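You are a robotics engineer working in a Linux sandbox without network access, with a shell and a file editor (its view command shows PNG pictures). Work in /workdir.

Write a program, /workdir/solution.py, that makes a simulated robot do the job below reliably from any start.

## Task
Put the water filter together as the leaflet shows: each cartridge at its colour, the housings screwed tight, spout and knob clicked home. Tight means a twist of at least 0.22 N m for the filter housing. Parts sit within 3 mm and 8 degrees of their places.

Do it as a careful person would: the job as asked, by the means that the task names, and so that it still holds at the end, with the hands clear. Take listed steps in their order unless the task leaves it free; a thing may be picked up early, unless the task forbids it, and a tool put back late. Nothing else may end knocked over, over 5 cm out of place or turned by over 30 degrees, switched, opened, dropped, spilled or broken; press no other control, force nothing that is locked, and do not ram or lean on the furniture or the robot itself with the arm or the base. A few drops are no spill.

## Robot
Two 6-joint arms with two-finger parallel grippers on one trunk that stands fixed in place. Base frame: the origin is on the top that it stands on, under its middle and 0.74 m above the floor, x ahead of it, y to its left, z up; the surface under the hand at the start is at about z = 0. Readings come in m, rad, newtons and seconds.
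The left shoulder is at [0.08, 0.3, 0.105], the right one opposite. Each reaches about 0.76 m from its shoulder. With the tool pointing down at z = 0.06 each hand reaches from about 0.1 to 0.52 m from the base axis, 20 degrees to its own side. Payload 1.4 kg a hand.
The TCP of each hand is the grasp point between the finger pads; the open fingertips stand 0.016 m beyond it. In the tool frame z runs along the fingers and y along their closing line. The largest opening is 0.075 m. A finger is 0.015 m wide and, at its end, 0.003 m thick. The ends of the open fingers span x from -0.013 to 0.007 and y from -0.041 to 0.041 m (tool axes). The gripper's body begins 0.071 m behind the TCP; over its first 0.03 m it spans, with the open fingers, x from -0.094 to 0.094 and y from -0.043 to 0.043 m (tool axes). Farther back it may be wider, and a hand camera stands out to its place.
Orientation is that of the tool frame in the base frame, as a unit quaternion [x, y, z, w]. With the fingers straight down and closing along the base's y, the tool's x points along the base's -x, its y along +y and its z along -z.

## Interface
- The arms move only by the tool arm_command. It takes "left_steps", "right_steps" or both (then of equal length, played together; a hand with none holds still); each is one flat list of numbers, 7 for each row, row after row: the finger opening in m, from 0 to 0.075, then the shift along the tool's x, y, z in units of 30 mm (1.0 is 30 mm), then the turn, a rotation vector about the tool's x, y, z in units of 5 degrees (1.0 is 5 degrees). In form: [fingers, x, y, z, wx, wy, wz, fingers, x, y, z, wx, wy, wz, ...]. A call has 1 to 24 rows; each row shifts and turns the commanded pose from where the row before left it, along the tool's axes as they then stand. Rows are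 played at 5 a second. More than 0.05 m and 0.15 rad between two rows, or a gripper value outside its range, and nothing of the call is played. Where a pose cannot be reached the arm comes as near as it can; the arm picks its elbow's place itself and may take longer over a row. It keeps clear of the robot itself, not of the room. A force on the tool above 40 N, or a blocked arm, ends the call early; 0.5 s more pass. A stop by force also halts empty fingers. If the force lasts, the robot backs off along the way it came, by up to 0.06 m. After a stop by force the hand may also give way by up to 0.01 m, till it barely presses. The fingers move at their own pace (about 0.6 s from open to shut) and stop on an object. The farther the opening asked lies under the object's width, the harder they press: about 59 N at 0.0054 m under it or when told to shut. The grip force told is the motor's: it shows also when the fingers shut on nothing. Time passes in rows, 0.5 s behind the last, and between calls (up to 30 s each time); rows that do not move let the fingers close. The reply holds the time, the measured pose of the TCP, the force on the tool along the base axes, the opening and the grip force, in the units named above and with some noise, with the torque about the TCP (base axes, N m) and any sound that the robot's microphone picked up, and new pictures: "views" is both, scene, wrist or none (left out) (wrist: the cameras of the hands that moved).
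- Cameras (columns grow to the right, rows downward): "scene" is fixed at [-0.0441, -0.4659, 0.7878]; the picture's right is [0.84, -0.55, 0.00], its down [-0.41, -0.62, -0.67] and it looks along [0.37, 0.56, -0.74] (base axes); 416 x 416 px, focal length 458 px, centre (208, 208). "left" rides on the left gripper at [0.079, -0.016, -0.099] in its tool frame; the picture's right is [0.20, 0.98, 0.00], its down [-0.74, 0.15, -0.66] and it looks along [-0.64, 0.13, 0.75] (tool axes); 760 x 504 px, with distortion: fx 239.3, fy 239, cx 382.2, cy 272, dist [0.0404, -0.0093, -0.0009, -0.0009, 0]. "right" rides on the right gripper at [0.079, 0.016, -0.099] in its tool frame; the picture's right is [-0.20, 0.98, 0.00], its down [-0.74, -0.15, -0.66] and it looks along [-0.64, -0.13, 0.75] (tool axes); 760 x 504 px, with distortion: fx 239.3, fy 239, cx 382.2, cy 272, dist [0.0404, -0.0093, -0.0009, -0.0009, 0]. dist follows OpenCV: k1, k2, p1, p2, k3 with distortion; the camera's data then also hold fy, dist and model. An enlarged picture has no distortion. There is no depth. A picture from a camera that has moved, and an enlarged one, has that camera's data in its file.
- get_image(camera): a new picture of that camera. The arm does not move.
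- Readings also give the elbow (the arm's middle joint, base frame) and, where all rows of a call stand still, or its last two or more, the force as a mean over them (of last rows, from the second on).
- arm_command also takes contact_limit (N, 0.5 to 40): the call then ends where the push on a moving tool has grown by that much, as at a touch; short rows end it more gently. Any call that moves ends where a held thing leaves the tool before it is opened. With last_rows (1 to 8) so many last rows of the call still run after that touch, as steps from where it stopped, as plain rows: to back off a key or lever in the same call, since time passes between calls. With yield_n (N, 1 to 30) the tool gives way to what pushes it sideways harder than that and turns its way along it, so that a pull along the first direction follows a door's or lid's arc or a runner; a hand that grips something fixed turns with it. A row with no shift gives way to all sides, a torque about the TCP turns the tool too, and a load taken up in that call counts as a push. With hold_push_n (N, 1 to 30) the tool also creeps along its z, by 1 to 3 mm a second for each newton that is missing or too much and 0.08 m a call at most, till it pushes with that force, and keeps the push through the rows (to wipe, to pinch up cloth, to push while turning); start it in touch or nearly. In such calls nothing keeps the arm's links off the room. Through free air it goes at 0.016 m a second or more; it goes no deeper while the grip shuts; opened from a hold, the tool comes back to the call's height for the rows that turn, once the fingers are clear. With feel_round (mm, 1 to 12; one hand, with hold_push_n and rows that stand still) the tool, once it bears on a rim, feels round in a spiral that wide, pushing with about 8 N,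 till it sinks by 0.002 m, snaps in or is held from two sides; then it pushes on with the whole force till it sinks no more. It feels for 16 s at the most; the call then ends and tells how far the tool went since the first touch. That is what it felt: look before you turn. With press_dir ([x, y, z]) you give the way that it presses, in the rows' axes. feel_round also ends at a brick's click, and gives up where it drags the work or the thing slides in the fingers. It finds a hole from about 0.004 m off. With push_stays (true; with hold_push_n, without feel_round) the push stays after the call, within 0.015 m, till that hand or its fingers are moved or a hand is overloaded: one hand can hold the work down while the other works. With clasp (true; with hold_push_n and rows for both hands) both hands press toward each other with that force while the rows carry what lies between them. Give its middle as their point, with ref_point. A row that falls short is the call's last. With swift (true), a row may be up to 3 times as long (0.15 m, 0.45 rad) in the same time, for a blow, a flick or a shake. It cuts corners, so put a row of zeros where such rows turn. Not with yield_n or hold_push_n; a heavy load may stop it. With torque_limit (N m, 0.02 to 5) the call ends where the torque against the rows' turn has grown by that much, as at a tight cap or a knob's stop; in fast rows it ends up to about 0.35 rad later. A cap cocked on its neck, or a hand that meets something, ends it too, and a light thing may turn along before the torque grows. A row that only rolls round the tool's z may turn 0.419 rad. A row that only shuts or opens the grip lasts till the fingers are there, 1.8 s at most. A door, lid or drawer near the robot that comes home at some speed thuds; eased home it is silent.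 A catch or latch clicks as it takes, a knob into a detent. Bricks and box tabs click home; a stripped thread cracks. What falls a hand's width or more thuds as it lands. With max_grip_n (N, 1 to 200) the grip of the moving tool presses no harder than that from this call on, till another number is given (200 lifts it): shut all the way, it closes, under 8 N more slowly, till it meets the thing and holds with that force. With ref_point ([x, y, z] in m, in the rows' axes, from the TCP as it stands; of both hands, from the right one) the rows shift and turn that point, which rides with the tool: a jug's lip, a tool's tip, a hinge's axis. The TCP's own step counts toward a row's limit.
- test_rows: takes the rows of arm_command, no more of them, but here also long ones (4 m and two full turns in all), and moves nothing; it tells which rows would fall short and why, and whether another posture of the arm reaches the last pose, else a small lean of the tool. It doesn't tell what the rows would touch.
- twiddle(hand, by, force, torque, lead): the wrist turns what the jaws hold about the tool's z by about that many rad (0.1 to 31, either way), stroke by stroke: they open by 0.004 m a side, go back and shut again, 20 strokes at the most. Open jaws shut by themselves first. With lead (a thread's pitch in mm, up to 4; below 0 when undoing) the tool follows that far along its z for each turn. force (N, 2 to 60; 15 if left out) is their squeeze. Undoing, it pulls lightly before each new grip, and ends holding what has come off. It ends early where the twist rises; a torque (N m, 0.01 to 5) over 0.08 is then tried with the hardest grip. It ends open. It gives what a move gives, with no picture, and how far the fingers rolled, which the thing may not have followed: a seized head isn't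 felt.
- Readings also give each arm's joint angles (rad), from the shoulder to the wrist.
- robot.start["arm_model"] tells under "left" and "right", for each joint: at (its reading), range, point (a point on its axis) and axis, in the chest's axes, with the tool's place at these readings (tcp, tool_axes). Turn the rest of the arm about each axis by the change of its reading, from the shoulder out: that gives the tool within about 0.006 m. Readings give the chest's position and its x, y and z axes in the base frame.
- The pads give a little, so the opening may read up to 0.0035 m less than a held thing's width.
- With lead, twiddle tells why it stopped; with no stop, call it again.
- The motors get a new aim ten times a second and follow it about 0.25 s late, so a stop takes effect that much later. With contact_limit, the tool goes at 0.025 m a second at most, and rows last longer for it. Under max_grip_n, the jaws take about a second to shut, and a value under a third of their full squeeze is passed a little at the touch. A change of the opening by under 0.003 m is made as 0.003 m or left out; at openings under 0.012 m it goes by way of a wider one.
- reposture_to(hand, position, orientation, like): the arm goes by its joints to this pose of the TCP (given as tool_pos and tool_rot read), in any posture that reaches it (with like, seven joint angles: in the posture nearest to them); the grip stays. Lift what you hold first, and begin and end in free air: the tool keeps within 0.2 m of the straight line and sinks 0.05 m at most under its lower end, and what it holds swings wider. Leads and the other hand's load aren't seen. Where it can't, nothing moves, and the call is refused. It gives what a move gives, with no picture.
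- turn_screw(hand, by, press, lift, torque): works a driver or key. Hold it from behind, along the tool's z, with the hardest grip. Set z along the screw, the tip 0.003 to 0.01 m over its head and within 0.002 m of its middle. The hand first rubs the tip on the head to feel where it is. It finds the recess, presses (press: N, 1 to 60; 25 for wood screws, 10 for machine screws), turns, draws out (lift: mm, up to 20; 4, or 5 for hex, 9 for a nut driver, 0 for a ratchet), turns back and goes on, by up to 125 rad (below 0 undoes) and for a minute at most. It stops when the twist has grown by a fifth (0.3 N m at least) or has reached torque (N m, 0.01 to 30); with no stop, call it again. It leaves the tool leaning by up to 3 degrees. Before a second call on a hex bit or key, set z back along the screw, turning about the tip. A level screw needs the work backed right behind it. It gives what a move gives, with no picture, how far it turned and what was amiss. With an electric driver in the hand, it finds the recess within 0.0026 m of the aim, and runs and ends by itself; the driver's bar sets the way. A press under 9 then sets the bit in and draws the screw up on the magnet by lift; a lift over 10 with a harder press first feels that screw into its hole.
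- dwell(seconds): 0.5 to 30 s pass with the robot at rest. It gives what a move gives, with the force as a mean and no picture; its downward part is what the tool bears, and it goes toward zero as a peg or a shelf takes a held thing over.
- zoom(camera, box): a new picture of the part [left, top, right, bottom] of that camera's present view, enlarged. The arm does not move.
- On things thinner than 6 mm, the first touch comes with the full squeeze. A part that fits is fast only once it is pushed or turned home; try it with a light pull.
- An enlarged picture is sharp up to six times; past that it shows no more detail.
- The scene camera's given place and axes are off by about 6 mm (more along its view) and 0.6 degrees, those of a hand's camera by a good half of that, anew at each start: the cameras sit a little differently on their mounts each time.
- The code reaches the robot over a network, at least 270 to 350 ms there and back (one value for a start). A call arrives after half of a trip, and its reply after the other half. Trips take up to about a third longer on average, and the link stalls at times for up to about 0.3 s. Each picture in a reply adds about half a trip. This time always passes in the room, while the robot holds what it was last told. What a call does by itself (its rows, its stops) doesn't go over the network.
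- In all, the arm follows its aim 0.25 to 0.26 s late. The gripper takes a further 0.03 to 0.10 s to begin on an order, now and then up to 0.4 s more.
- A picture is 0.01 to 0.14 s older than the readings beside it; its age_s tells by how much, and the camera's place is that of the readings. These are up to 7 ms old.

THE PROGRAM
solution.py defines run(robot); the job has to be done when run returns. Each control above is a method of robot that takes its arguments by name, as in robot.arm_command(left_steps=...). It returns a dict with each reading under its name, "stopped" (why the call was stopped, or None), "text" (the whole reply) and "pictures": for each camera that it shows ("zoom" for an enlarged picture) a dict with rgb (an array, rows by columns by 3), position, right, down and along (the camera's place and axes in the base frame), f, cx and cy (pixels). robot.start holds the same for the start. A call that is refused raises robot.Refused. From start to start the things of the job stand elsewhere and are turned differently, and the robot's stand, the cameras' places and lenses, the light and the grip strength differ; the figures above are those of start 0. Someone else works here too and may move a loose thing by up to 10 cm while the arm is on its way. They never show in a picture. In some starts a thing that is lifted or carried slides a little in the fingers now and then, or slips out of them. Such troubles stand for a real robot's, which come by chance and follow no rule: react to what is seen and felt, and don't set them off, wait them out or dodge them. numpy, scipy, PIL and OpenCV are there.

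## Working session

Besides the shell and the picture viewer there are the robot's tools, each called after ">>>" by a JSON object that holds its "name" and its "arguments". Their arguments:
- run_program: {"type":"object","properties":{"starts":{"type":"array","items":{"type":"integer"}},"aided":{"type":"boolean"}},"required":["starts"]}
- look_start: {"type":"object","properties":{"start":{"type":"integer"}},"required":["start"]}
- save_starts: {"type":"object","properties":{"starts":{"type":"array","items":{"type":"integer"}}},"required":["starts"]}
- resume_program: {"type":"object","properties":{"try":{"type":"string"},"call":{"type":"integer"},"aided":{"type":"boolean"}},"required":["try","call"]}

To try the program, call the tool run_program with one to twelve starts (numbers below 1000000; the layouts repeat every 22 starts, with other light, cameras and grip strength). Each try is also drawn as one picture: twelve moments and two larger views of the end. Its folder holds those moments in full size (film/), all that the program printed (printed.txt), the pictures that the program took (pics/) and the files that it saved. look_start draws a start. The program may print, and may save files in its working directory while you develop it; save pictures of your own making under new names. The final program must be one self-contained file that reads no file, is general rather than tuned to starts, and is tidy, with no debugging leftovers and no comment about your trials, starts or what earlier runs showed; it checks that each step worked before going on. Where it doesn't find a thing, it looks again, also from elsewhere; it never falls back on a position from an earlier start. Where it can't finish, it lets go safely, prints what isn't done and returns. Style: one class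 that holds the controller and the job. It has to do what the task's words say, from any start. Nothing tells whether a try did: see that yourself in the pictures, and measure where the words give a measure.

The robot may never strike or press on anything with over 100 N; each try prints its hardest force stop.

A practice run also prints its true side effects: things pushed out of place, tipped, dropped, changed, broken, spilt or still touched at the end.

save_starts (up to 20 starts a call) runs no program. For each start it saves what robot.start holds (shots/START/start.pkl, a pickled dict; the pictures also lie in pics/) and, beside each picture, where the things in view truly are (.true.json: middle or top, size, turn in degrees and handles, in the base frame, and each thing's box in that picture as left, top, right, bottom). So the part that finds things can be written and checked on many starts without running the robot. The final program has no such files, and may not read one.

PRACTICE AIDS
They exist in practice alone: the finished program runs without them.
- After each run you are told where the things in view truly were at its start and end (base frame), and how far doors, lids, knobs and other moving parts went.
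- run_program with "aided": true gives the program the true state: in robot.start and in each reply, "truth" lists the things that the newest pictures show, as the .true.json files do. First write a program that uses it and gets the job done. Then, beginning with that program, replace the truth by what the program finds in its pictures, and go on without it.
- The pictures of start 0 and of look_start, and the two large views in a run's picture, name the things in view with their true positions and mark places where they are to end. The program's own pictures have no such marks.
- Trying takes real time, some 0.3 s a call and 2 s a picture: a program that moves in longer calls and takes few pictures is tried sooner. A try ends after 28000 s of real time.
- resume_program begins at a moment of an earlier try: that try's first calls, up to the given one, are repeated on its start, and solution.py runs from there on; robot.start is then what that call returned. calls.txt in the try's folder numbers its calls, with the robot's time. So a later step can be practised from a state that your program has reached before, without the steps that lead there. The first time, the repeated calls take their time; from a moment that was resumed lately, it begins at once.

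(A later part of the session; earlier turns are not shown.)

View /workdir/pics/m.png

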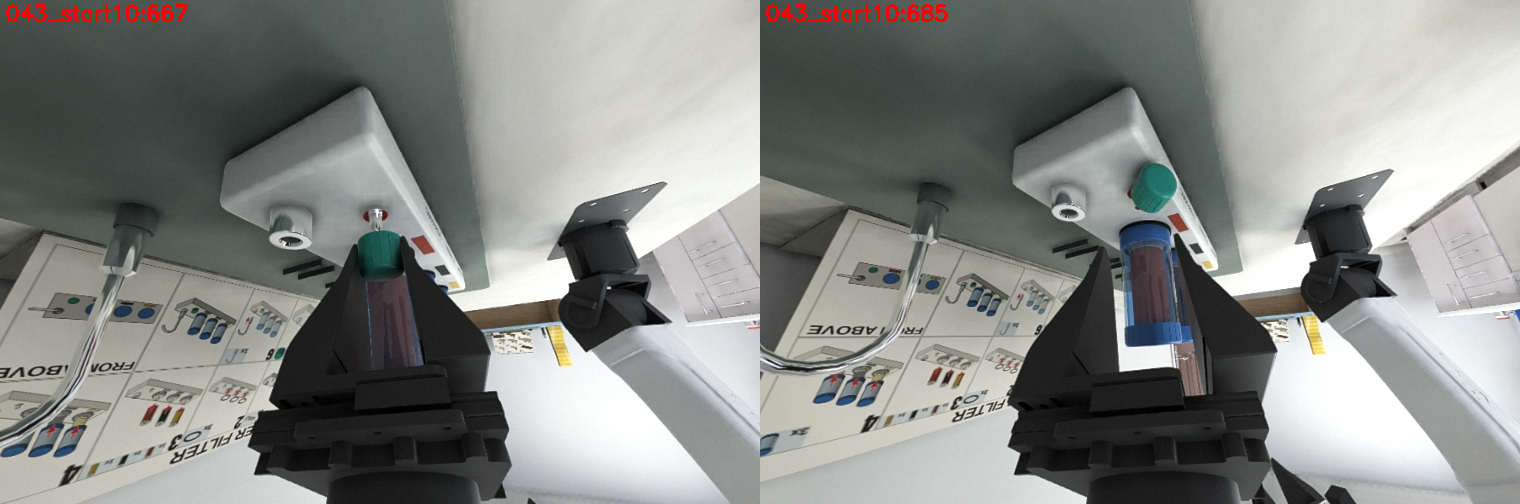

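```bash
cd /workdir/dev; for d in ../runs/03[5-6]* ../runs/04[34]*; do echo "== $d"; awk '/=== step 9/{f=1} /=== step 10/{f=0} f' $d/trace.txt | grep -E "take teal|inspect|measure teal.* n1 .*ERR|press 2.5|CLICK|Setback" | head -14 | sed -E 's/ +/ /g' | cut -c1-190; done 2>&1 | head -190
```

```text
== ../runs/035_start0
#609 1366s take teal knob [193. -29.6 10. ] ax [ 0. -0. 1000.] left tilt 0 at [-0.7 -0.7 21. ]
 measure teal knob n1 good 42 share 1.00 score 1.00/1.00 [192.1 -30.1 9.4] ax [ 5. 3. 1000.] moved [-0.8 -0.5 -0.6] ERR [-1.8 -0. -0.6] tilt 0.3/0
 inspect H0 [28, 24, 18] share 1.00 of 23 [191.8 -30. 37.6] ax [ 7. -10. 1000.] moved [ 0.5 0.8 -0.8] ERR [-1.1 -1.1 -3.4] tilt 0.7/0
 inspect H0 [31, 23, 18] share 1.00 of 24 [ -23.9 -113.8 72.9] ax [ 8. 1. 1000.] moved [-0. -0. 0.3] ERR [2.2 0.2 1.9] tilt 0.4/0
 inspect H0 [25, 17, 16] share 0.91 of 23 [ -26.6 -113.3 63.8] ax [ 8. -3. 1000.] moved [0.1 0. 0.1] ERR [2.5 0.7 1.8] tilt 0.5/0
#629 1419s press 2.5 [ -26.2 -113.6 62.1] ax [ -6. 4. 1000.] [-1.4, 1.9, 3.7] 
#636 1428s press 2.5 [ -24.5 -113.2 51.7] ax [ -0. -4. 1000.] [-0.5, 1.8, 2.9] 
#638 1431s press 12 [ -26.4 -113.3 49.3] ax [ 6. -5. 1000.] [2.3, -2.0, 14.7] CLICK
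#639 1432s press 16 [ -26.9 -113.1 48.4] ax [ 6. -5. 1000.] [1.2, -0.2, 17.0] CLICK
 measure teal knob n1 good 31 share 0.74 score 0.95/0.95 [ -26.1 -113.8 48.4] ax [ -3. 6. 1000.] moved [-0.1 0.3 -0.6] ERR [-0.1 0.3 -0.6] tilt 0.4/0
== ../runs/035_start1
#937 2130s take teal knob [ 192.3 -145.5 10. ] ax [ 0. -0. 1000.] right tilt -30 at [ 1.3 -4.7 19.4]
 measure teal knob n1 good 36 share 0.90 score 1.00/1.00 [ 193.8 -145.3 9.9] ax [ 8. -4. 1000.] moved [ 1.6 0.2 -0.1] ERR [-0.2 0.7 -0.1] tilt 0.5/0
 inspect H0 [24, 19, 13] share 1.00 of 21 [ 193. -144.2 33.1] ax [ 16. -13. 1000.] moved [ 0.1 1.3 -0.4] ERR [-1.9 0.7 -2.9] tilt 1.2/0
 inspect H0 [20, 16, 16] share 0.90 of 21 [ -27. -111.3 74.6] ax [ 30. -29. 999.] moved [-0.4 0.1 -0.3] ERR [-0.7 -0.6 2.6] tilt 2.4/2
 inspect H0 [25, 18, 15] share 1.00 of 21 [ -26.5 -113.9 63.8] ax [ 16. -10. 1000.] moved [-0.2 0.1 -0.2] ERR [-0.4 0. 1.8] tilt 1.1/1
#965 2205s press 2.5 [ -26.9 -114.2 51.8] ax [ 3. -3. 1000.] [-0.7, -0.3, 5.4] 
#967 2208s press 12 [ -29.6 -114.2 48.6] ax [ 14. 3. 1000.] [0.5, -1.2, 14.7] CLICK
#968 2209s press 16 [ -29.3 -114.7 47.9] ax [ 16. 3. 1000.] [-2.2, 0.3, 20.8] CLICK
 measure teal knob n1 good 41 share 1.00 score 1.00/1.00 [ -26. -113.9 49.2] ax [ -11. -0. 1000.] moved [-0.1 0.1 0.2] ERR [-0.1 0.1 0.2] tilt 0.7/0
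== ../runs/035_start5
#634 1464s take teal knob [ 214. -126.4 10. ] ax [ -0. -0. 1000.] left tilt 0 at [ 0.3 1. 21. ]
 measure teal knob n1 good 32 share 0.76 score 1.00/1.00 [ 211.6 -131.4 9.4] ax [ 5. -2. 1000.] moved [-2.4 -5. -0.6] ERR [-4.4 -4.4 -0.6] tilt 0.3/0
 inspect H0 [22, 17, 13] share 1.00 of 20 [ 213.1 -130.8 35.3] ax [ 3. -6. 1000.] moved [ 0.3 0.2 -0.5] ERR [-3.8 -4.9 -0.7] tilt 0.4/0
 inspect H0 [22, 14, 13] share 0.95 of 20 [ -24.5 -115.5 75.7] ax [ -10. 19. 1000.] moved [-0.2 0. 0.1] ERR [-3.6 3.7 4.7] tilt 1.2/1
 inspect H0 [19, 12, 8] share 0.95 of 20 [ -24.8 -114.8 65.7] ax [ -5. 20. 1000.] moved [-0.1 0.1 0.1] ERR [-3.9 3.4 4.7] tilt 1.2/1
#665 1532s press 2.5 [ -24.3 -115. 65.4] ax [ -10. 15. 1000.] [-1.7, 3.2, 5.0] 
#673 1543s press 2.5 [ -23.9 -115. 65.5] ax [ -3. 12. 1000.] [-1.3, 1.5, 4.8] 
#681 1554s press 2.5 [ -25.3 -115.2 65.4] ax [ -8. 19. 1000.] [-1.3, 2.8, 4.3] 
#689 1566s press 2.5 [ -25. -115.1 65.6] ax [ -10. 22. 1000.] [-1.8, 1.9, 5.2] 
#697 1576s press 2.5 [ -24.8 -115.1 65.6] ax [ -12. 11. 1000.] [-0.1, 3.0, 5.0] 
#705 1587s press 2.5 [ -25.1 -115.4 65.5] ax [ -4. 2. 1000.] [-0.5, 2.9, 5.3] 
#713 1598s press 2.5 [ -25.4 -115.1 65.4] ax [ -20. 13. 1000.] [-0.2, 1.4, 5.8] 
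#721 1609s press 2.5 [ -25.4 -115.4 65.3] ax [ -12. 2. 1000.] [-0.8, 0.9, 5.5] 
#729 1620s press 2.5 [ -25.6 -115.5 65.4] ax [ -1. 3. 1000.] [-0.5, -0.2, 5.0] 
== ../runs/035_start7
#644 1467s take teal knob [170.7 -60.1 10. ] ax [ 0. 0. 1000.] right tilt 30 at [-2.2 -2.2 20.4]
 measure teal knob n1 good 36 share 0.88 score 1.00/1.00 [170.9 -59.9 9.7] ax [ -1. 3. 1000.] moved [ 0.2 0.2 -0.3] ERR [-0.1 0.1 -0.3] tilt 0.2/0
 inspect H0 [30, 23, 19] share 1.00 of 25 [174.2 -61.2 40.2] ax [ 1. 1. 1000.] moved [ 0.7 0.6 -0.3] ERR [ 2.2 -0.2 0.2] tilt 0.1/0
 inspect H0 [29, 23, 17] share 0.96 of 26 [ -25.4 -116.2 73. ] ax [ 6. 13. 1000.] moved [ 0.1 0.2 -1.2] ERR [ 1.7 -0.1 0. ] tilt 0.8/2
 inspect H0 [24, 17, 12] share 0.81 of 27 [ -26.4 -113.5 62.9] ax [ 11. 13. 1000.] moved [-0. 0.3 -0.7] ERR [ 0.8 -0.4 -0.1] tilt 1.0/1
#668 1524s press 2.5 [ -25. -115.3 49.2] ax [ 1. 7. 1000.] [0.9, 0.9, 5.0] 
#671 1528s press 16 [ -26.2 -117.6 45.4] ax [ 0. 19. 1000.] [0.2, -1.1, 18.5] CLICK
#672 1530s press 19 [ -27.5 -119.7 42. ] ax [ 5. 25. 1000.] [-0.2, -0.2, 22.7] CLICK
 measure teal knob n1 good 42 share 1.00 score 1.00/1.00 [ -26.1 -114. 48.5] ax [ -2. 0. 1000.] moved [-0.1 0.1 -0.5] ERR [ 0.9 0.1 -0.5] tilt 0.1/0
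== ../runs/035_start8
#564 1272s take teal knob [220.5 -25.7 10. ] ax [ 0. 0. 1000.] left tilt -15 at [-2.1 -2.1 20.5]
 measure teal knob n1 good 36 share 0.88 score 1.00/1.00 [218.2 -26.1 9.7] ax [ 5. 5. 1000.] moved [-2.2 -0.3 -0.3] ERR [-2.7 -0.1 -0.3] tilt 0.4/0
 inspect H0 [22, 20, 13] share 1.00 of 20 [218.3 -25.5 39.7] ax [ 11. -12. 1000.] moved [ 1.1 1.2 -0.9] ERR [-2.6 -1.6 -5.3] tilt 0.9/0
 inspect H0 [20, 14, 10] share 0.85 of 20 [ -25.6 -113.7 74.4] ax [ 2. -5. 1000.] moved [ 0. -0. -0.2] ERR [1.4 0.2 2.4] tilt 0.3/0
 inspect H0 [23, 14, 8] share 0.95 of 21 [ -26.2 -113.8 63.6] ax [ 4. 8. 1000.] moved [-0. -0. -0.] ERR [1.9 0.3 2.6] tilt 0.5/0
#589 1331s press 2.5 [ -26.4 -114. 52.6] ax [ -6. -0. 1000.] [0.6, -0.5, 4.9] 
#592 1335s press 16 [ -28.9 -114.3 48.7] ax [ 6. -3. 1000.] [-0.3, 0.2, 18.2] CLICK
#593 1336s press 19 [ -29.2 -114.5 48.3] ax [ 8. -0. 1000.] [0.1, 1.3, 20.3] CLICK
 measure teal knob n1 good 31 share 0.76 score 1.00/1.00 [ -26.1 -113.7 48.5] ax [ 1. 6. 1000.] moved [-0.1 0.4 -0.5] ERR [-0.1 0.4 -0.5] tilt 0.3/0
== ../runs/035_start9
== ../runs/036_start11
== ../runs/036_start12
#921 2190s take teal knob [174.7 -53.8 10. ] ax [ -0. -0. 1000.] left tilt 0 at [-0.7 -0.7 21. ]
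 measure teal knob n1 good 41 share 1.00 score 1.00/1.00 [173.3 -52.1 8.6] ax [ 1. 6. 1000.] moved [-1.4 1.7 -1.4] ERR [-1.6 1.9 -1.4] tilt 0.3/0
 inspect H0 [26, 18, 12] share 1.00 of 21 [171.4 -52.2 33.8] ax [ 8. -0. 1000.] moved [-0.7 -0.8 -2.2] ERR [-1.5 -0.2 -5.2] tilt 0.5/1
 inspect H0 [25, 17, 12] share 0.95 of 21 [ -22.9 -113. 74. ] ax [ -4. -4. 1000.] moved [-0.6 -0.2 -0.9] ERR [ 1.1 -0. -1. ] tilt 0.3/0
 inspect H0 [21, 13, 7] share 0.86 of 21 [ -25.7 -113. 63.4] ax [ -2. -7. 1000.] moved [ 0.5 0.2 -0.6] ERR [ 1.3 -0.1 -0.6] tilt 0.4/0
#944 2239s press 2.5 [ -26.1 -113.6 49.4] ax [ -1. -2. 1000.] [1.1, -1.5, 5.2] 
#947 2243s press 16 [ -27.3 -112.3 47. ] ax [ 4. -7. 1000.] [-1.0, 1.5, 18.8] CLICK
#948 2245s press 19 [ -27.5 -111.7 46.2] ax [ 6. -10. 1000.] [0.0, -1.0, 21.6] CLICK
 measure teal knob n1 good 33 share 0.79 score 0.81/0.99 [ -26.5 -113.3 48.8] ax [ -2. 6. 1000.] moved [-0.5 0.7 -0.2] ERR [ 0.5 0.7 -0.2] tilt 0.4/0
== ../runs/036_start13
#636 1430s take teal knob [171.4 -49.7 10. ] ax [ 0. -0. 1000.] right tilt 30 at [-2.2 -2.2 20.4]
 measure teal knob n1 good 29 share 0.69 score 1.00/1.00 [171.7 -49. 9.4] ax [ -1. 2. 1000.] moved [ 0.3 0.7 -0.6] ERR [-0.3 1. -0.6] tilt 0.1/0
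 inspect H0 [29, 21, 15] share 1.00 of 21 [169.4 -50.9 35.5] ax [ 13. 18. 1000.] moved [-0.2 -0.2 0.6] ERR [-1.4 0.3 -0.5] tilt 1.3/1
 inspect H0 [19, 11, 6] share 0.85 of 20 [ -26.5 -117.9 72.7] ax [ 4. 4. 1000.] moved [-0.1 -0.6 0.5] ERR [-0.5 -0.9 0.7] tilt 0.3/1
 inspect H0 [21, 14, 6] share 0.95 of 21 [ -25.9 -112.8 62.1] ax [ 5. 19. 1000.] moved [ 0.8 1.9 -1.7] ERR [ 0.1 0.4 -0.9] tilt 1.1/0
#662 1489s press 2.5 [ -26.3 -114.4 48.7] ax [ 2. -1. 1000.] [0.5, 1.8, 3.2] 
#664 1492s press 12 [ -26.5 -115.5 46. ] ax [ 3. 6. 1000.] [0.7, 0.9, 15.1] CLICK
#665 1493s press 16 [ -27.5 -116.9 44.7] ax [ 4. 10. 1000.] [-0.5, 0.2, 19.1] CLICK
 measure teal knob n1 good 41 share 1.00 score 0.94/0.94 [ -26.2 -113.9 48.5] ax [ -1. -2. 1000.] moved [-0.2 0.1 -0.5] ERR [-0.2 0.1 -0.5] tilt 0.1/0
== ../runs/036_start14
#740 1636s take teal knob [ 228.5 -114. 10. ] ax [ -0. 0. 1000.] right tilt 30 at [-3. -0.8 20.4]
 measure teal knob n1 good 37 share 0.88 score 1.00/1.00 [ 229. -112.3 9. ] ax [ 1. 2. 1000.] moved [ 0.5 1.6 -1. ] ERR [-1. 2.7 -1. ] tilt 0.1/0
 inspect H0 [32, 24, 18] share 0.92 of 26 [ 227.7 -114.5 31. ] ax [ 9. 3. 1000.] moved [ 1.1 0. -1.1] ERR [ 0.8 1.6 -2. ] tilt 0.6/1
 inspect H0 [25, 17, 13] share 0.89 of 27 [ -22.7 -116.1 76.1] ax [ -3. 14. 1000.] moved [ 0.1 0.1 -0.3] ERR [ 0.2 0. -0.9] tilt 0.8/1
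 inspect H0 [32, 24, 18] share 1.00 of 27 [ -26.2 -113.5 64.2] ax [ 8. 2. 1000.] moved [-0. -0.1 0.1] ERR [-0.1 0.5 -0.8] tilt 0.5/0
#761 1689s press 2.5 [ -25.8 -114.6 48.9] ax [ -0. 4. 1000.] [1.5, 0.3, 5.4] 
#763 1692s press 12 [ -24.8 -116.4 47.1] ax [ -2. 15. 1000.] [0.5, -0.2, 15.9] CLICK
#764 1693s press 16 [ -25.9 -118.3 43.8] ax [ 2. 25. 1000.] [2.8, -0.3, 20.3] CLICK
 measure teal knob n1 good 41 share 0.98 score 1.00/1.00 [ -26.4 -113.8 48.8] ax [ -6. 3. 1000.] moved [-0.5 0.2 -0.2] ERR [-0.5 0.2 -0.2] tilt 0.4/0
== ../runs/036_start2
== ../runs/036_start9
#684 1529s take teal knob [167.3 -55.4 10. ] ax [ 0. -0. 1000.] right tilt 30 at [-2.2 -2.2 20.4]
 measure teal knob n1 good 29 share 0.69 score 1.00/1.00 [168.2 -55.1 9.4] ax [ 1. -1. 1000.] moved [ 1. 0.3 -0.6] ERR [-0.8 0.9 -0.6] tilt 0.1/0
 inspect H0 [33, 25, 19] share 1.00 of 25 [169.2 -54.5 36.7] ax [ 2. -7. 1000.] moved [ 0.6 1. -1.3] ERR [ 1.2 0.4 -1.3] tilt 0.4/0
 inspect H0 [25, 17, 12] share 0.88 of 25 [ -23.9 -115.1 72.5] ax [ -1. -1. 1000.] moved [-0.1 -0.2 0.2] ERR [ 1.1 -0.1 -1.5] tilt 0.1/1
 inspect H0 [23, 17, 11] share 0.80 of 25 [ -25.8 -113.7 63.4] ax [ 8. 12. 1000.] moved [ 0.2 0.5 -0.7] ERR [ 1.3 0.5 -2.6] tilt 0.9/1
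#704 1579s press 2.5 [ -25.8 -113.9 49.2] ax [ -2. -0. 1000.] [0.3, 1.1, 2.3] 
#708 1585s press 19 [ -27.3 -116.8 41. ] ax [ -2. 12. 1000.] [0.1, -2.7, 18.1] CLICK
#709 1586s press 22 [ -28.8 -119.1 37. ] ax [ 4. 21. 1000.] [-0.5, -1.9, 23.9] CLICK
 measure teal knob n1 good 38 share 0.93 score 1.00/1.00 [ -26.2 -113.9 48.5] ax [ -3. -1. 1000.] moved [-0.2 0. -0.5] ERR [-0.2 0. -0.5] tilt 0.2/0
== ../runs/043_start10
#643 1397s take teal knob [ 202.9 -115.2 10. ] ax [ 0. -0. 1000.] right tilt 30 at [-3. 0.8 20.4]
 measure teal knob n1 good 42 share 1.00 score 1.00/1.00 [ 203.6 -115.8 9.6] ax [ 1. 2. 1000.] moved [ 0.7 -0.6 -0.4] ERR [-2.4 1.2 -0.4] tilt 0.1/0
 inspect H0 [28, 20, 14] share 1.00 of 21 [ 203.7 -117.7 40.2] ax [ 3. -4. 1000.] moved [ 0.7 -0.4 0.7] ERR [-1.2 1.3 -0.8] tilt 0.3/0
 inspect H0 [21, 11, 9] share 0.86 of 21 [ -21.8 -111.2 70.1] ax [ 15. 11. 1000.] moved [ 1.3 1.9 -1.5] ERR [ 2.4 3.9 -2.9] tilt 1.0/0
 inspect H0 [20, 12, 7] share 0.82 of 22 [ -24.6 -112.5 65. ] ax [ 9. 4. 1000.] moved [ 0.9 1.6 -0.8] ERR [ 3.5 4.6 -3. ] tilt 0.6/1
#672 1460s press 2.5 [ -24.7 -110.9 56.5] ax [ -7. -14. 1000.] [-0.2, 0.9, 3.8] 
 measure teal knob n1 good 4 share 0.10 score -0.32/0.56 UNSOUND [ -26. -113.8 61. ] ax [ -0. 0. 1000.] moved [ 0. 0.2 12. ] ERR [17. 13.2 13. ] tilt 0.0/90
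 measure teal knob n1 good 0 share 0.00 score -0.96/0.95 UNSOUND [ -26. -114. 49.] ax [ -0. 0. 1000.] moved [0. 0. 0.] ERR [17. 13. 1.] tilt 0.0/90
 measure teal knob n1 good 2 share 0.05 score -0.89/1.00 UNSOUND [ -25.9 -114.1 50.7] ax [ 0. -0. 1000.] moved [ 0.1 -0.1 1.7] ERR [17.1 12.9 2.7] tilt 0.0/90
 measure teal knob n1 good 41 share 1.00 score 0.99/0.99 [ -52. -130. 55.6] ax [738. 643. 202.] moved [-0.8 2.4 -0.4] ERR [-0.9 4.1 -1.2] tilt 78.3/90
 measure teal knob n1 good 38 share 1.00 score 1.00/1.00 [ -50.2 -130.7 54.7] ax [766. 610. 200.] moved [ 2.2 -1.1 -0.9] ERR [ 1.3 3. -2.1] tilt 78.4/90
 measure teal knob n1 good 39 share 1.00 score 1.00/1.00 [ -47.7 -131.1 54.2] ax [674. 712. 197.] moved [ 1.4 0.8 -0.5] ERR [ 2.7 3.8 -2.6] tilt 78.6/90
#700 1523s take teal knob [ -32.9 -115.4 58.5] ax [-674. -712. -197.] left tilt 90 at [-8. 0. 14.]
 measure teal knob n1 good 26 share 0.62 score 0.53/0.93 [ -35.2 -117.9 59.1] ax [-718. -669. -196.] moved [-2.8 -2.1 0.6] ERR [-0.1 1.7 -2. ] tilt 101.3/90
== ../runs/043_start15
#656 1426s take teal knob [199.4 -22.7 10. ] ax [ 0. -0. 1000.] right tilt 30 at [-2.2 -2.2 20.4]
 measure teal knob n1 good 30 share 0.73 score 0.91/0.91 [200.2 -22.4 9.1] ax [ -0. 0. 1000.] moved [ 0.8 0.3 -0.9] ERR [-0.8 1.6 -0.9] tilt 0.0/0
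Setback: the fingers met something on their way to the knob.
#666 1451s take teal knob [200.2 -22.4 10. ] ax [ -0. 0. 1000.] left tilt 15 at [-0.8 0.8 21. ]
 measure teal knob n1 good 39 share 0.95 score 1.00/1.00 [199.7 -24.3 9.1] ax [ -2. -0. 1000.] moved [-0.5 -1.9 -0.9] ERR [-1.3 -0.3 -0.9] tilt 0.1/0
 inspect H0 [35, 27, 21] share 1.00 of 24 [197.9 -23.9 35. ] ax [ 4. -8. 1000.] moved [ 0.2 -0.1 -0.7] ERR [-2.1 0. -1. ] tilt 0.5/0
 inspect H0 [28, 20, 15] share 1.00 of 20 [ -20.6 -114. 73.9] ax [ -7. -2. 1000.] moved [ 0.1 -0.4 -0.4] ERR [ 0.3 0.9 -0.1] tilt 0.4/0
 inspect H0 [27, 19, 14] share 0.92 of 24 [ -25.2 -114.8 62.2] ax [ 4. -2. 1000.] moved [ 0.1 -0.6 -0.5] ERR [0.8 0.2 0.2] tilt 0.2/0
#698 1514s press 2.5 [ -25.8 -113.4 48.9] ax [ 2. -5. 1000.] [1.2, -1.5, 5.2] 
#701 1518s press 16 [ -25.5 -112.8 45.7] ax [ 0. -6. 1000.] [0.2, 0.4, 19.0] CLICK
#702 1520s press 19 [ -25.9 -112.8 45.2] ax [ -1. -8. 1000.] [0.0, 1.0, 21.1] CLICK
 measure teal knob n1 good 41 share 0.98 score 1.00/1.00 [ -26.1 -114. 48.3] ax [ -3. -1. 1000.] moved [-0.1 -0.1 -0.7] ERR [-0.1 -0.1 -0.7] tilt 0.2/0
== ../runs/043_start16
#644 1465s take teal knob [207.2 -29.6 10. ] ax [ -0. -0. 1000.] left tilt 0 at [ 1. 0.3 21. ]
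 measure teal knob n1 good 37 share 0.90 score 1.00/1.00 [205.3 -29. 9.2] ax [ -1. -3. 1000.] moved [-1.9 0.6 -0.8] ERR [-4.7 1. -0.8] tilt 0.2/0
 inspect H0 [31, 23, 17] share 1.00 of 24 [206.1 -28.2 37.9] ax [ -6. 2. 1000.] moved [ 0.1 0.1 -0.6] ERR [-3.9 -0.2 -1.1] tilt 0.3/0
 inspect H0 [30, 22, 16] share 1.00 of 23 [ -23.4 -111.1 73.2] ax [ -13. -8. 1000.] moved [-0.3 0.3 0.6] ERR [-2.5 0.8 1.2] tilt 0.9/1
 inspect H0 [27, 19, 16] share 0.91 of 23 [ -26.3 -113.9 64.2] ax [ -6. 1. 1000.] moved [-0.4 0.3 0.6] ERR [-3.3 1.1 1.2] tilt 0.4/1
#667 1515s press 2.5 [ -25.2 -114.4 62.5] ax [ -9. 5. 1000.] [0.9, -0.4, 5.1] 
#674 1524s press 2.5 [ -23.9 -114.3 62.5] ax [ -7. 9. 1000.] [-1.4, -1.5, 5.5] 
#678 1530s press 2.5 [ -24.7 -112.9 62.4] ax [ -6. 12. 1000.] [-0.6, -0.8, 5.7] 
#685 1540s press 2.5 [ -27.2 -112.4 51.6] ax [ -4. 6. 1000.] [2.1, -2.1, 6.5] 
#688 1544s press 16 [ -27.6 -112.8 49.4] ax [ -2. 5. 1000.] [0.0, 0.1, 20.0] CLICK
#689 1545s press 19 [ -27.9 -112.8 49.1] ax [ -0. 4. 1000.] [-0.2, 1.0, 21.8] CLICK
 measure teal knob n1 good 42 share 1.00 score 1.00/1.00 [ -26.3 -114.2 47.6] ax [ -3. -0. 1000.] moved [-0.3 -0.2 -1.4] ERR [-1.3 -0.2 -1.4] tilt 0.1/0
== ../runs/043_start17
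== ../runs/043_start18
#668 1511s take teal knob [ 209.6 -136.2 10. ] ax [ -0. 0. 1000.] left tilt -15 at [ 0.8 2.9 20.5]
 measure teal knob n1 good 33 share 0.82 score 1.00/1.00 [ 209.1 -137.5 9.1] ax [ -3. -3. 1000.] moved [-0.5 -1.3 -0.9] ERR [-1.9 -0.6 -0.9] tilt 0.2/0
Setback: the fingers met something on their way to the knob.
#676 1533s take teal knob [ 209.1 -137.6 10. ] ax [ 0. 0. 1000.] right tilt 30 at [-0. -3.1 20.4]
 measure teal knob n1 good 0 share 0.00 score -1.00/1.00 UNSOUND [ 209.1 -137.6 10. ] ax [ 0. 0. 1000.] moved [0. 0. 0.] ERR [ 1.1 -84.6 -0. ] tilt 0.0/0
Setback: the knob is not where it was.
#685 1569s take teal knob [203.9 -54.7 10. ] ax [ -0. 0. 1000.] left tilt 0 at [-0.7 -0.7 21. ]
 measure teal knob n1 good 41 share 1.00 score 1.00/1.00 [205.1 -53.2 7.8] ax [ 4. 5. 1000.] moved [ 1.3 1.6 -2.2] ERR [-2.8 -0.1 -2.2] tilt 0.4/0
 inspect H0 [30, 22, 14] share 1.00 of 24 [206.7 -55.2 36.6] ax [ 7. 8. 1000.] moved [ 0. -0.2 -2.1] ERR [-3.3 -1.1 -7.4] tilt 0.6/1
 inspect H0 [28, 22, 16] share 0.92 of 24 [ -23.4 -116.1 75.4] ax [ -8. 9. 1000.] moved [ 0.2 -0.1 -0.2] ERR [0.5 0. 0.4] tilt 0.7/0
 inspect H0 [26, 18, 13] share 0.96 of 24 [ -25.9 -113.3 62.9] ax [ 2. -2. 1000.] moved [ 0.1 0. -0. ] ERR [ 0.1 0.7 -0.1] tilt 0.2/1
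#712 1636s press 2.5 [ -25.7 -113.1 49.6] ax [ -2. -2. 1000.] [-0.2, 0.2, 4.5] 
#715 1640s press 16 [ -27.1 -114.1 46.9] ax [ 2. 3. 1000.] [0.1, 0.0, 18.8] CLICK
#716 1642s press 19 [ -27.1 -114. 46.6] ax [ 4. 2. 1000.] [1.6, -2.1, 22.2] CLICK
== ../runs/043_start19
#693 1559s take teal knob [150.4 -50.2 10. ] ax [ 0. -0. 1000.] right tilt 0 at [-0.9 0.5 21. ]
 measure teal knob n1 good 37 share 0.88 score 1.00/1.00 [150.8 -50. 9.8] ax [ -1. 1. 1000.] moved [ 0.4 0.2 -0.2] ERR [-1.2 1. -0.2] tilt 0.1/0
 inspect H0 [24, 17, 11] share 0.95 of 21 [151.1 -50.1 36.9] ax [ 6. 2. 1000.] moved [-0.1 0.2 -2.9] ERR [-0.9 1.9 -3.1] tilt 0.4/0
 inspect H0 [26, 18, 12] share 0.95 of 20 [ -23.8 -116.1 73.1] ax [ 4. 4. 1000.] moved [0.4 0. 0.4] ERR [0.2 1. 0.1] tilt 0.3/1
 inspect H0 [27, 19, 12] share 0.95 of 21 [ -26.4 -114. 64.6] ax [ 8. 9. 1000.] moved [0. 0.5 0.6] ERR [-0.3 1.1 1.6] tilt 0.7/1
#724 1626s press 2.5 [ -26.4 -114.4 50.8] ax [ 1. -0. 1000.] [-1.5, -0.1, 2.7] 
#727 1630s press 16 [ -28.4 -114.4 47.8] ax [ 7. 8. 1000.] [1.1, -0.8, 15.9] CLICK
#728 1632s press 19 [ -27.9 -114.8 47.5] ax [ 8. 8. 1000.] [0.6, 0.2, 19.8] CLICK
 measure teal knob n1 good 40 share 0.95 score 1.00/1.00 [ -26.8 -114.2 47.6] ax [ -4. 0. 1000.] moved [-0.8 -0.2 -1.4] ERR [-0.8 -0.2 -1.4] tilt 0.2/0
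== ../runs/044_start23
#915 2346s take teal knob [ 192.3 -145.7 10. ] ax [ 0. 0. 1000.] right tilt -30 at [ 1.3 -4.7 19.4]
 measure teal knob n1 good 36 share 0.90 score 1.00/1.00 [ 192.9 -145.7 9.6] ax [ 8. -6. 1000.] moved [ 0.7 -0. -0.4] ERR [-0.1 0.3 -0.4] tilt 0.6/0
 inspect H0 [30, 22, 17] share 1.00 of 21 [ 191. -144.9 36.4] ax [ 11. -4. 1000.] moved [-0.5 2. 0.1] ERR [ 0.1 1. -1.6] tilt 0.7/0
 inspect H0 [25, 17, 13] share 1.00 of 21 [ -24.9 -114.3 99.1] ax [ 5. -10. 1000.] moved [-0. 0.5 -1.3] ERR [1.2 0.6 0.1] tilt 0.6/0
 inspect H0 [21, 13, 13] share 1.00 of 21 [ -27.4 -113.1 62.9] ax [ 6. -8. 1000.] moved [-0.2 0.4 -1.3] ERR [ 0.6 1.8 -1.1] tilt 0.6/1
#945 2432s press 2.5 [ -27.2 -112.3 49. ] ax [ 7. -2. 1000.] [0.8, 0.9, 4.0] 
#947 2436s press 12 [ -28.1 -112.9 45.7] ax [ 10. -3. 1000.] [-0.9, -1.6, 14.2] CLICK
#948 2437s press 16 [ -28.4 -112.8 45.2] ax [ 12. -4. 1000.] [0.2, 0.1, 18.7] CLICK
 measure teal knob n1 good 41 share 1.00 score 1.00/1.00 [ -26.3 -113.7 48.8] ax [ -9. -5. 1000.] moved [-0.4 0.2 -0.2] ERR [ 0.6 0.2 -0.2] tilt 0.6/0
== ../runs/044_start24
#773 1862s take teal knob [200.8 -93.8 10. ] ax [ 0. 0. 1000.] right tilt 30 at [-2.2 -2.2 20.4]
 measure teal knob n1 good 32 share 0.78 score 1.00/1.00 [200.8 -93.2 9.2] ax [ 2. -1. 1000.] moved [ 0. 0.6 -0.8] ERR [-1.2 1.8 -0.8] tilt 0.1/0
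 inspect H0 [36, 28, 22] share 0.96 of 27 [199.1 -94.8 34.7] ax [ 5. 2. 1000.] moved [-0.2 -0.8 -0.4] ERR [-0.9 0.2 -0.3] tilt 0.3/1
 inspect H0 [20, 14, 10] share 0.88 of 25 [ -26.1 -115.7 97.4] ax [ 14. 15. 1000.] moved [ 0.4 0.9 -0.9] ERR [ 0.1 0.5 -1.6] tilt 1.2/2
 inspect H0 [26, 18, 13] share 0.89 of 27 [ -24.8 -111.8 64.6] ax [ 6. 1. 1000.] moved [ 1. 0.7 -0.8] ERR [ 1.3 1.2 -2.4] tilt 0.3/0
#797 1919s press 2.5 [ -25.6 -113.9 49. ] ax [ 2. 1. 1000.] [0.3, 0.2, 4.3] 
#802 1926s press 22 [ -32.6 -117.8 37.6] ax [ 25. 7. 1000.] [-1.8, -4.8, 24.4] CLICK
#803 1928s press 25 [ -33.4 -117.6 36.9] ax [ 28. 6. 1000.] [-1.7, -5.3, 28.7] CLICK
 measure teal knob n1 good 42 share 1.00 score 1.00/1.00 [ -26.3 -113.8 48.6] ax [ -4. 1. 1000.] moved [-0.3 0.2 -0.4] ERR [ 0.7 0.2 -0.4] tilt 0.3/0
== ../runs/044_start26
#656 1600s take teal knob [ 99.7 -70.9 10. ] ax [ -0. 0. 1000.] left tilt 0 at [ 1. 0.3 21. ]
 measure teal knob n1 good 28 share 0.67 score 0.76/0.83 [ 99.4 -71.6 10.2] ax [ 1. -2. 1000.] moved [-0.2 -0.7 0.2] ERR [-1.6 -0.7 0.2] tilt 0.1/0
 inspect H0 [25, 17, 13] share 1.00 of 20 [ 99.7 -70.6 35.1] ax [ 7. -0. 1000.] moved [ 0.2 0.2 -1.8] ERR [-1.2 0.4 -0.9] tilt 0.4/0
```

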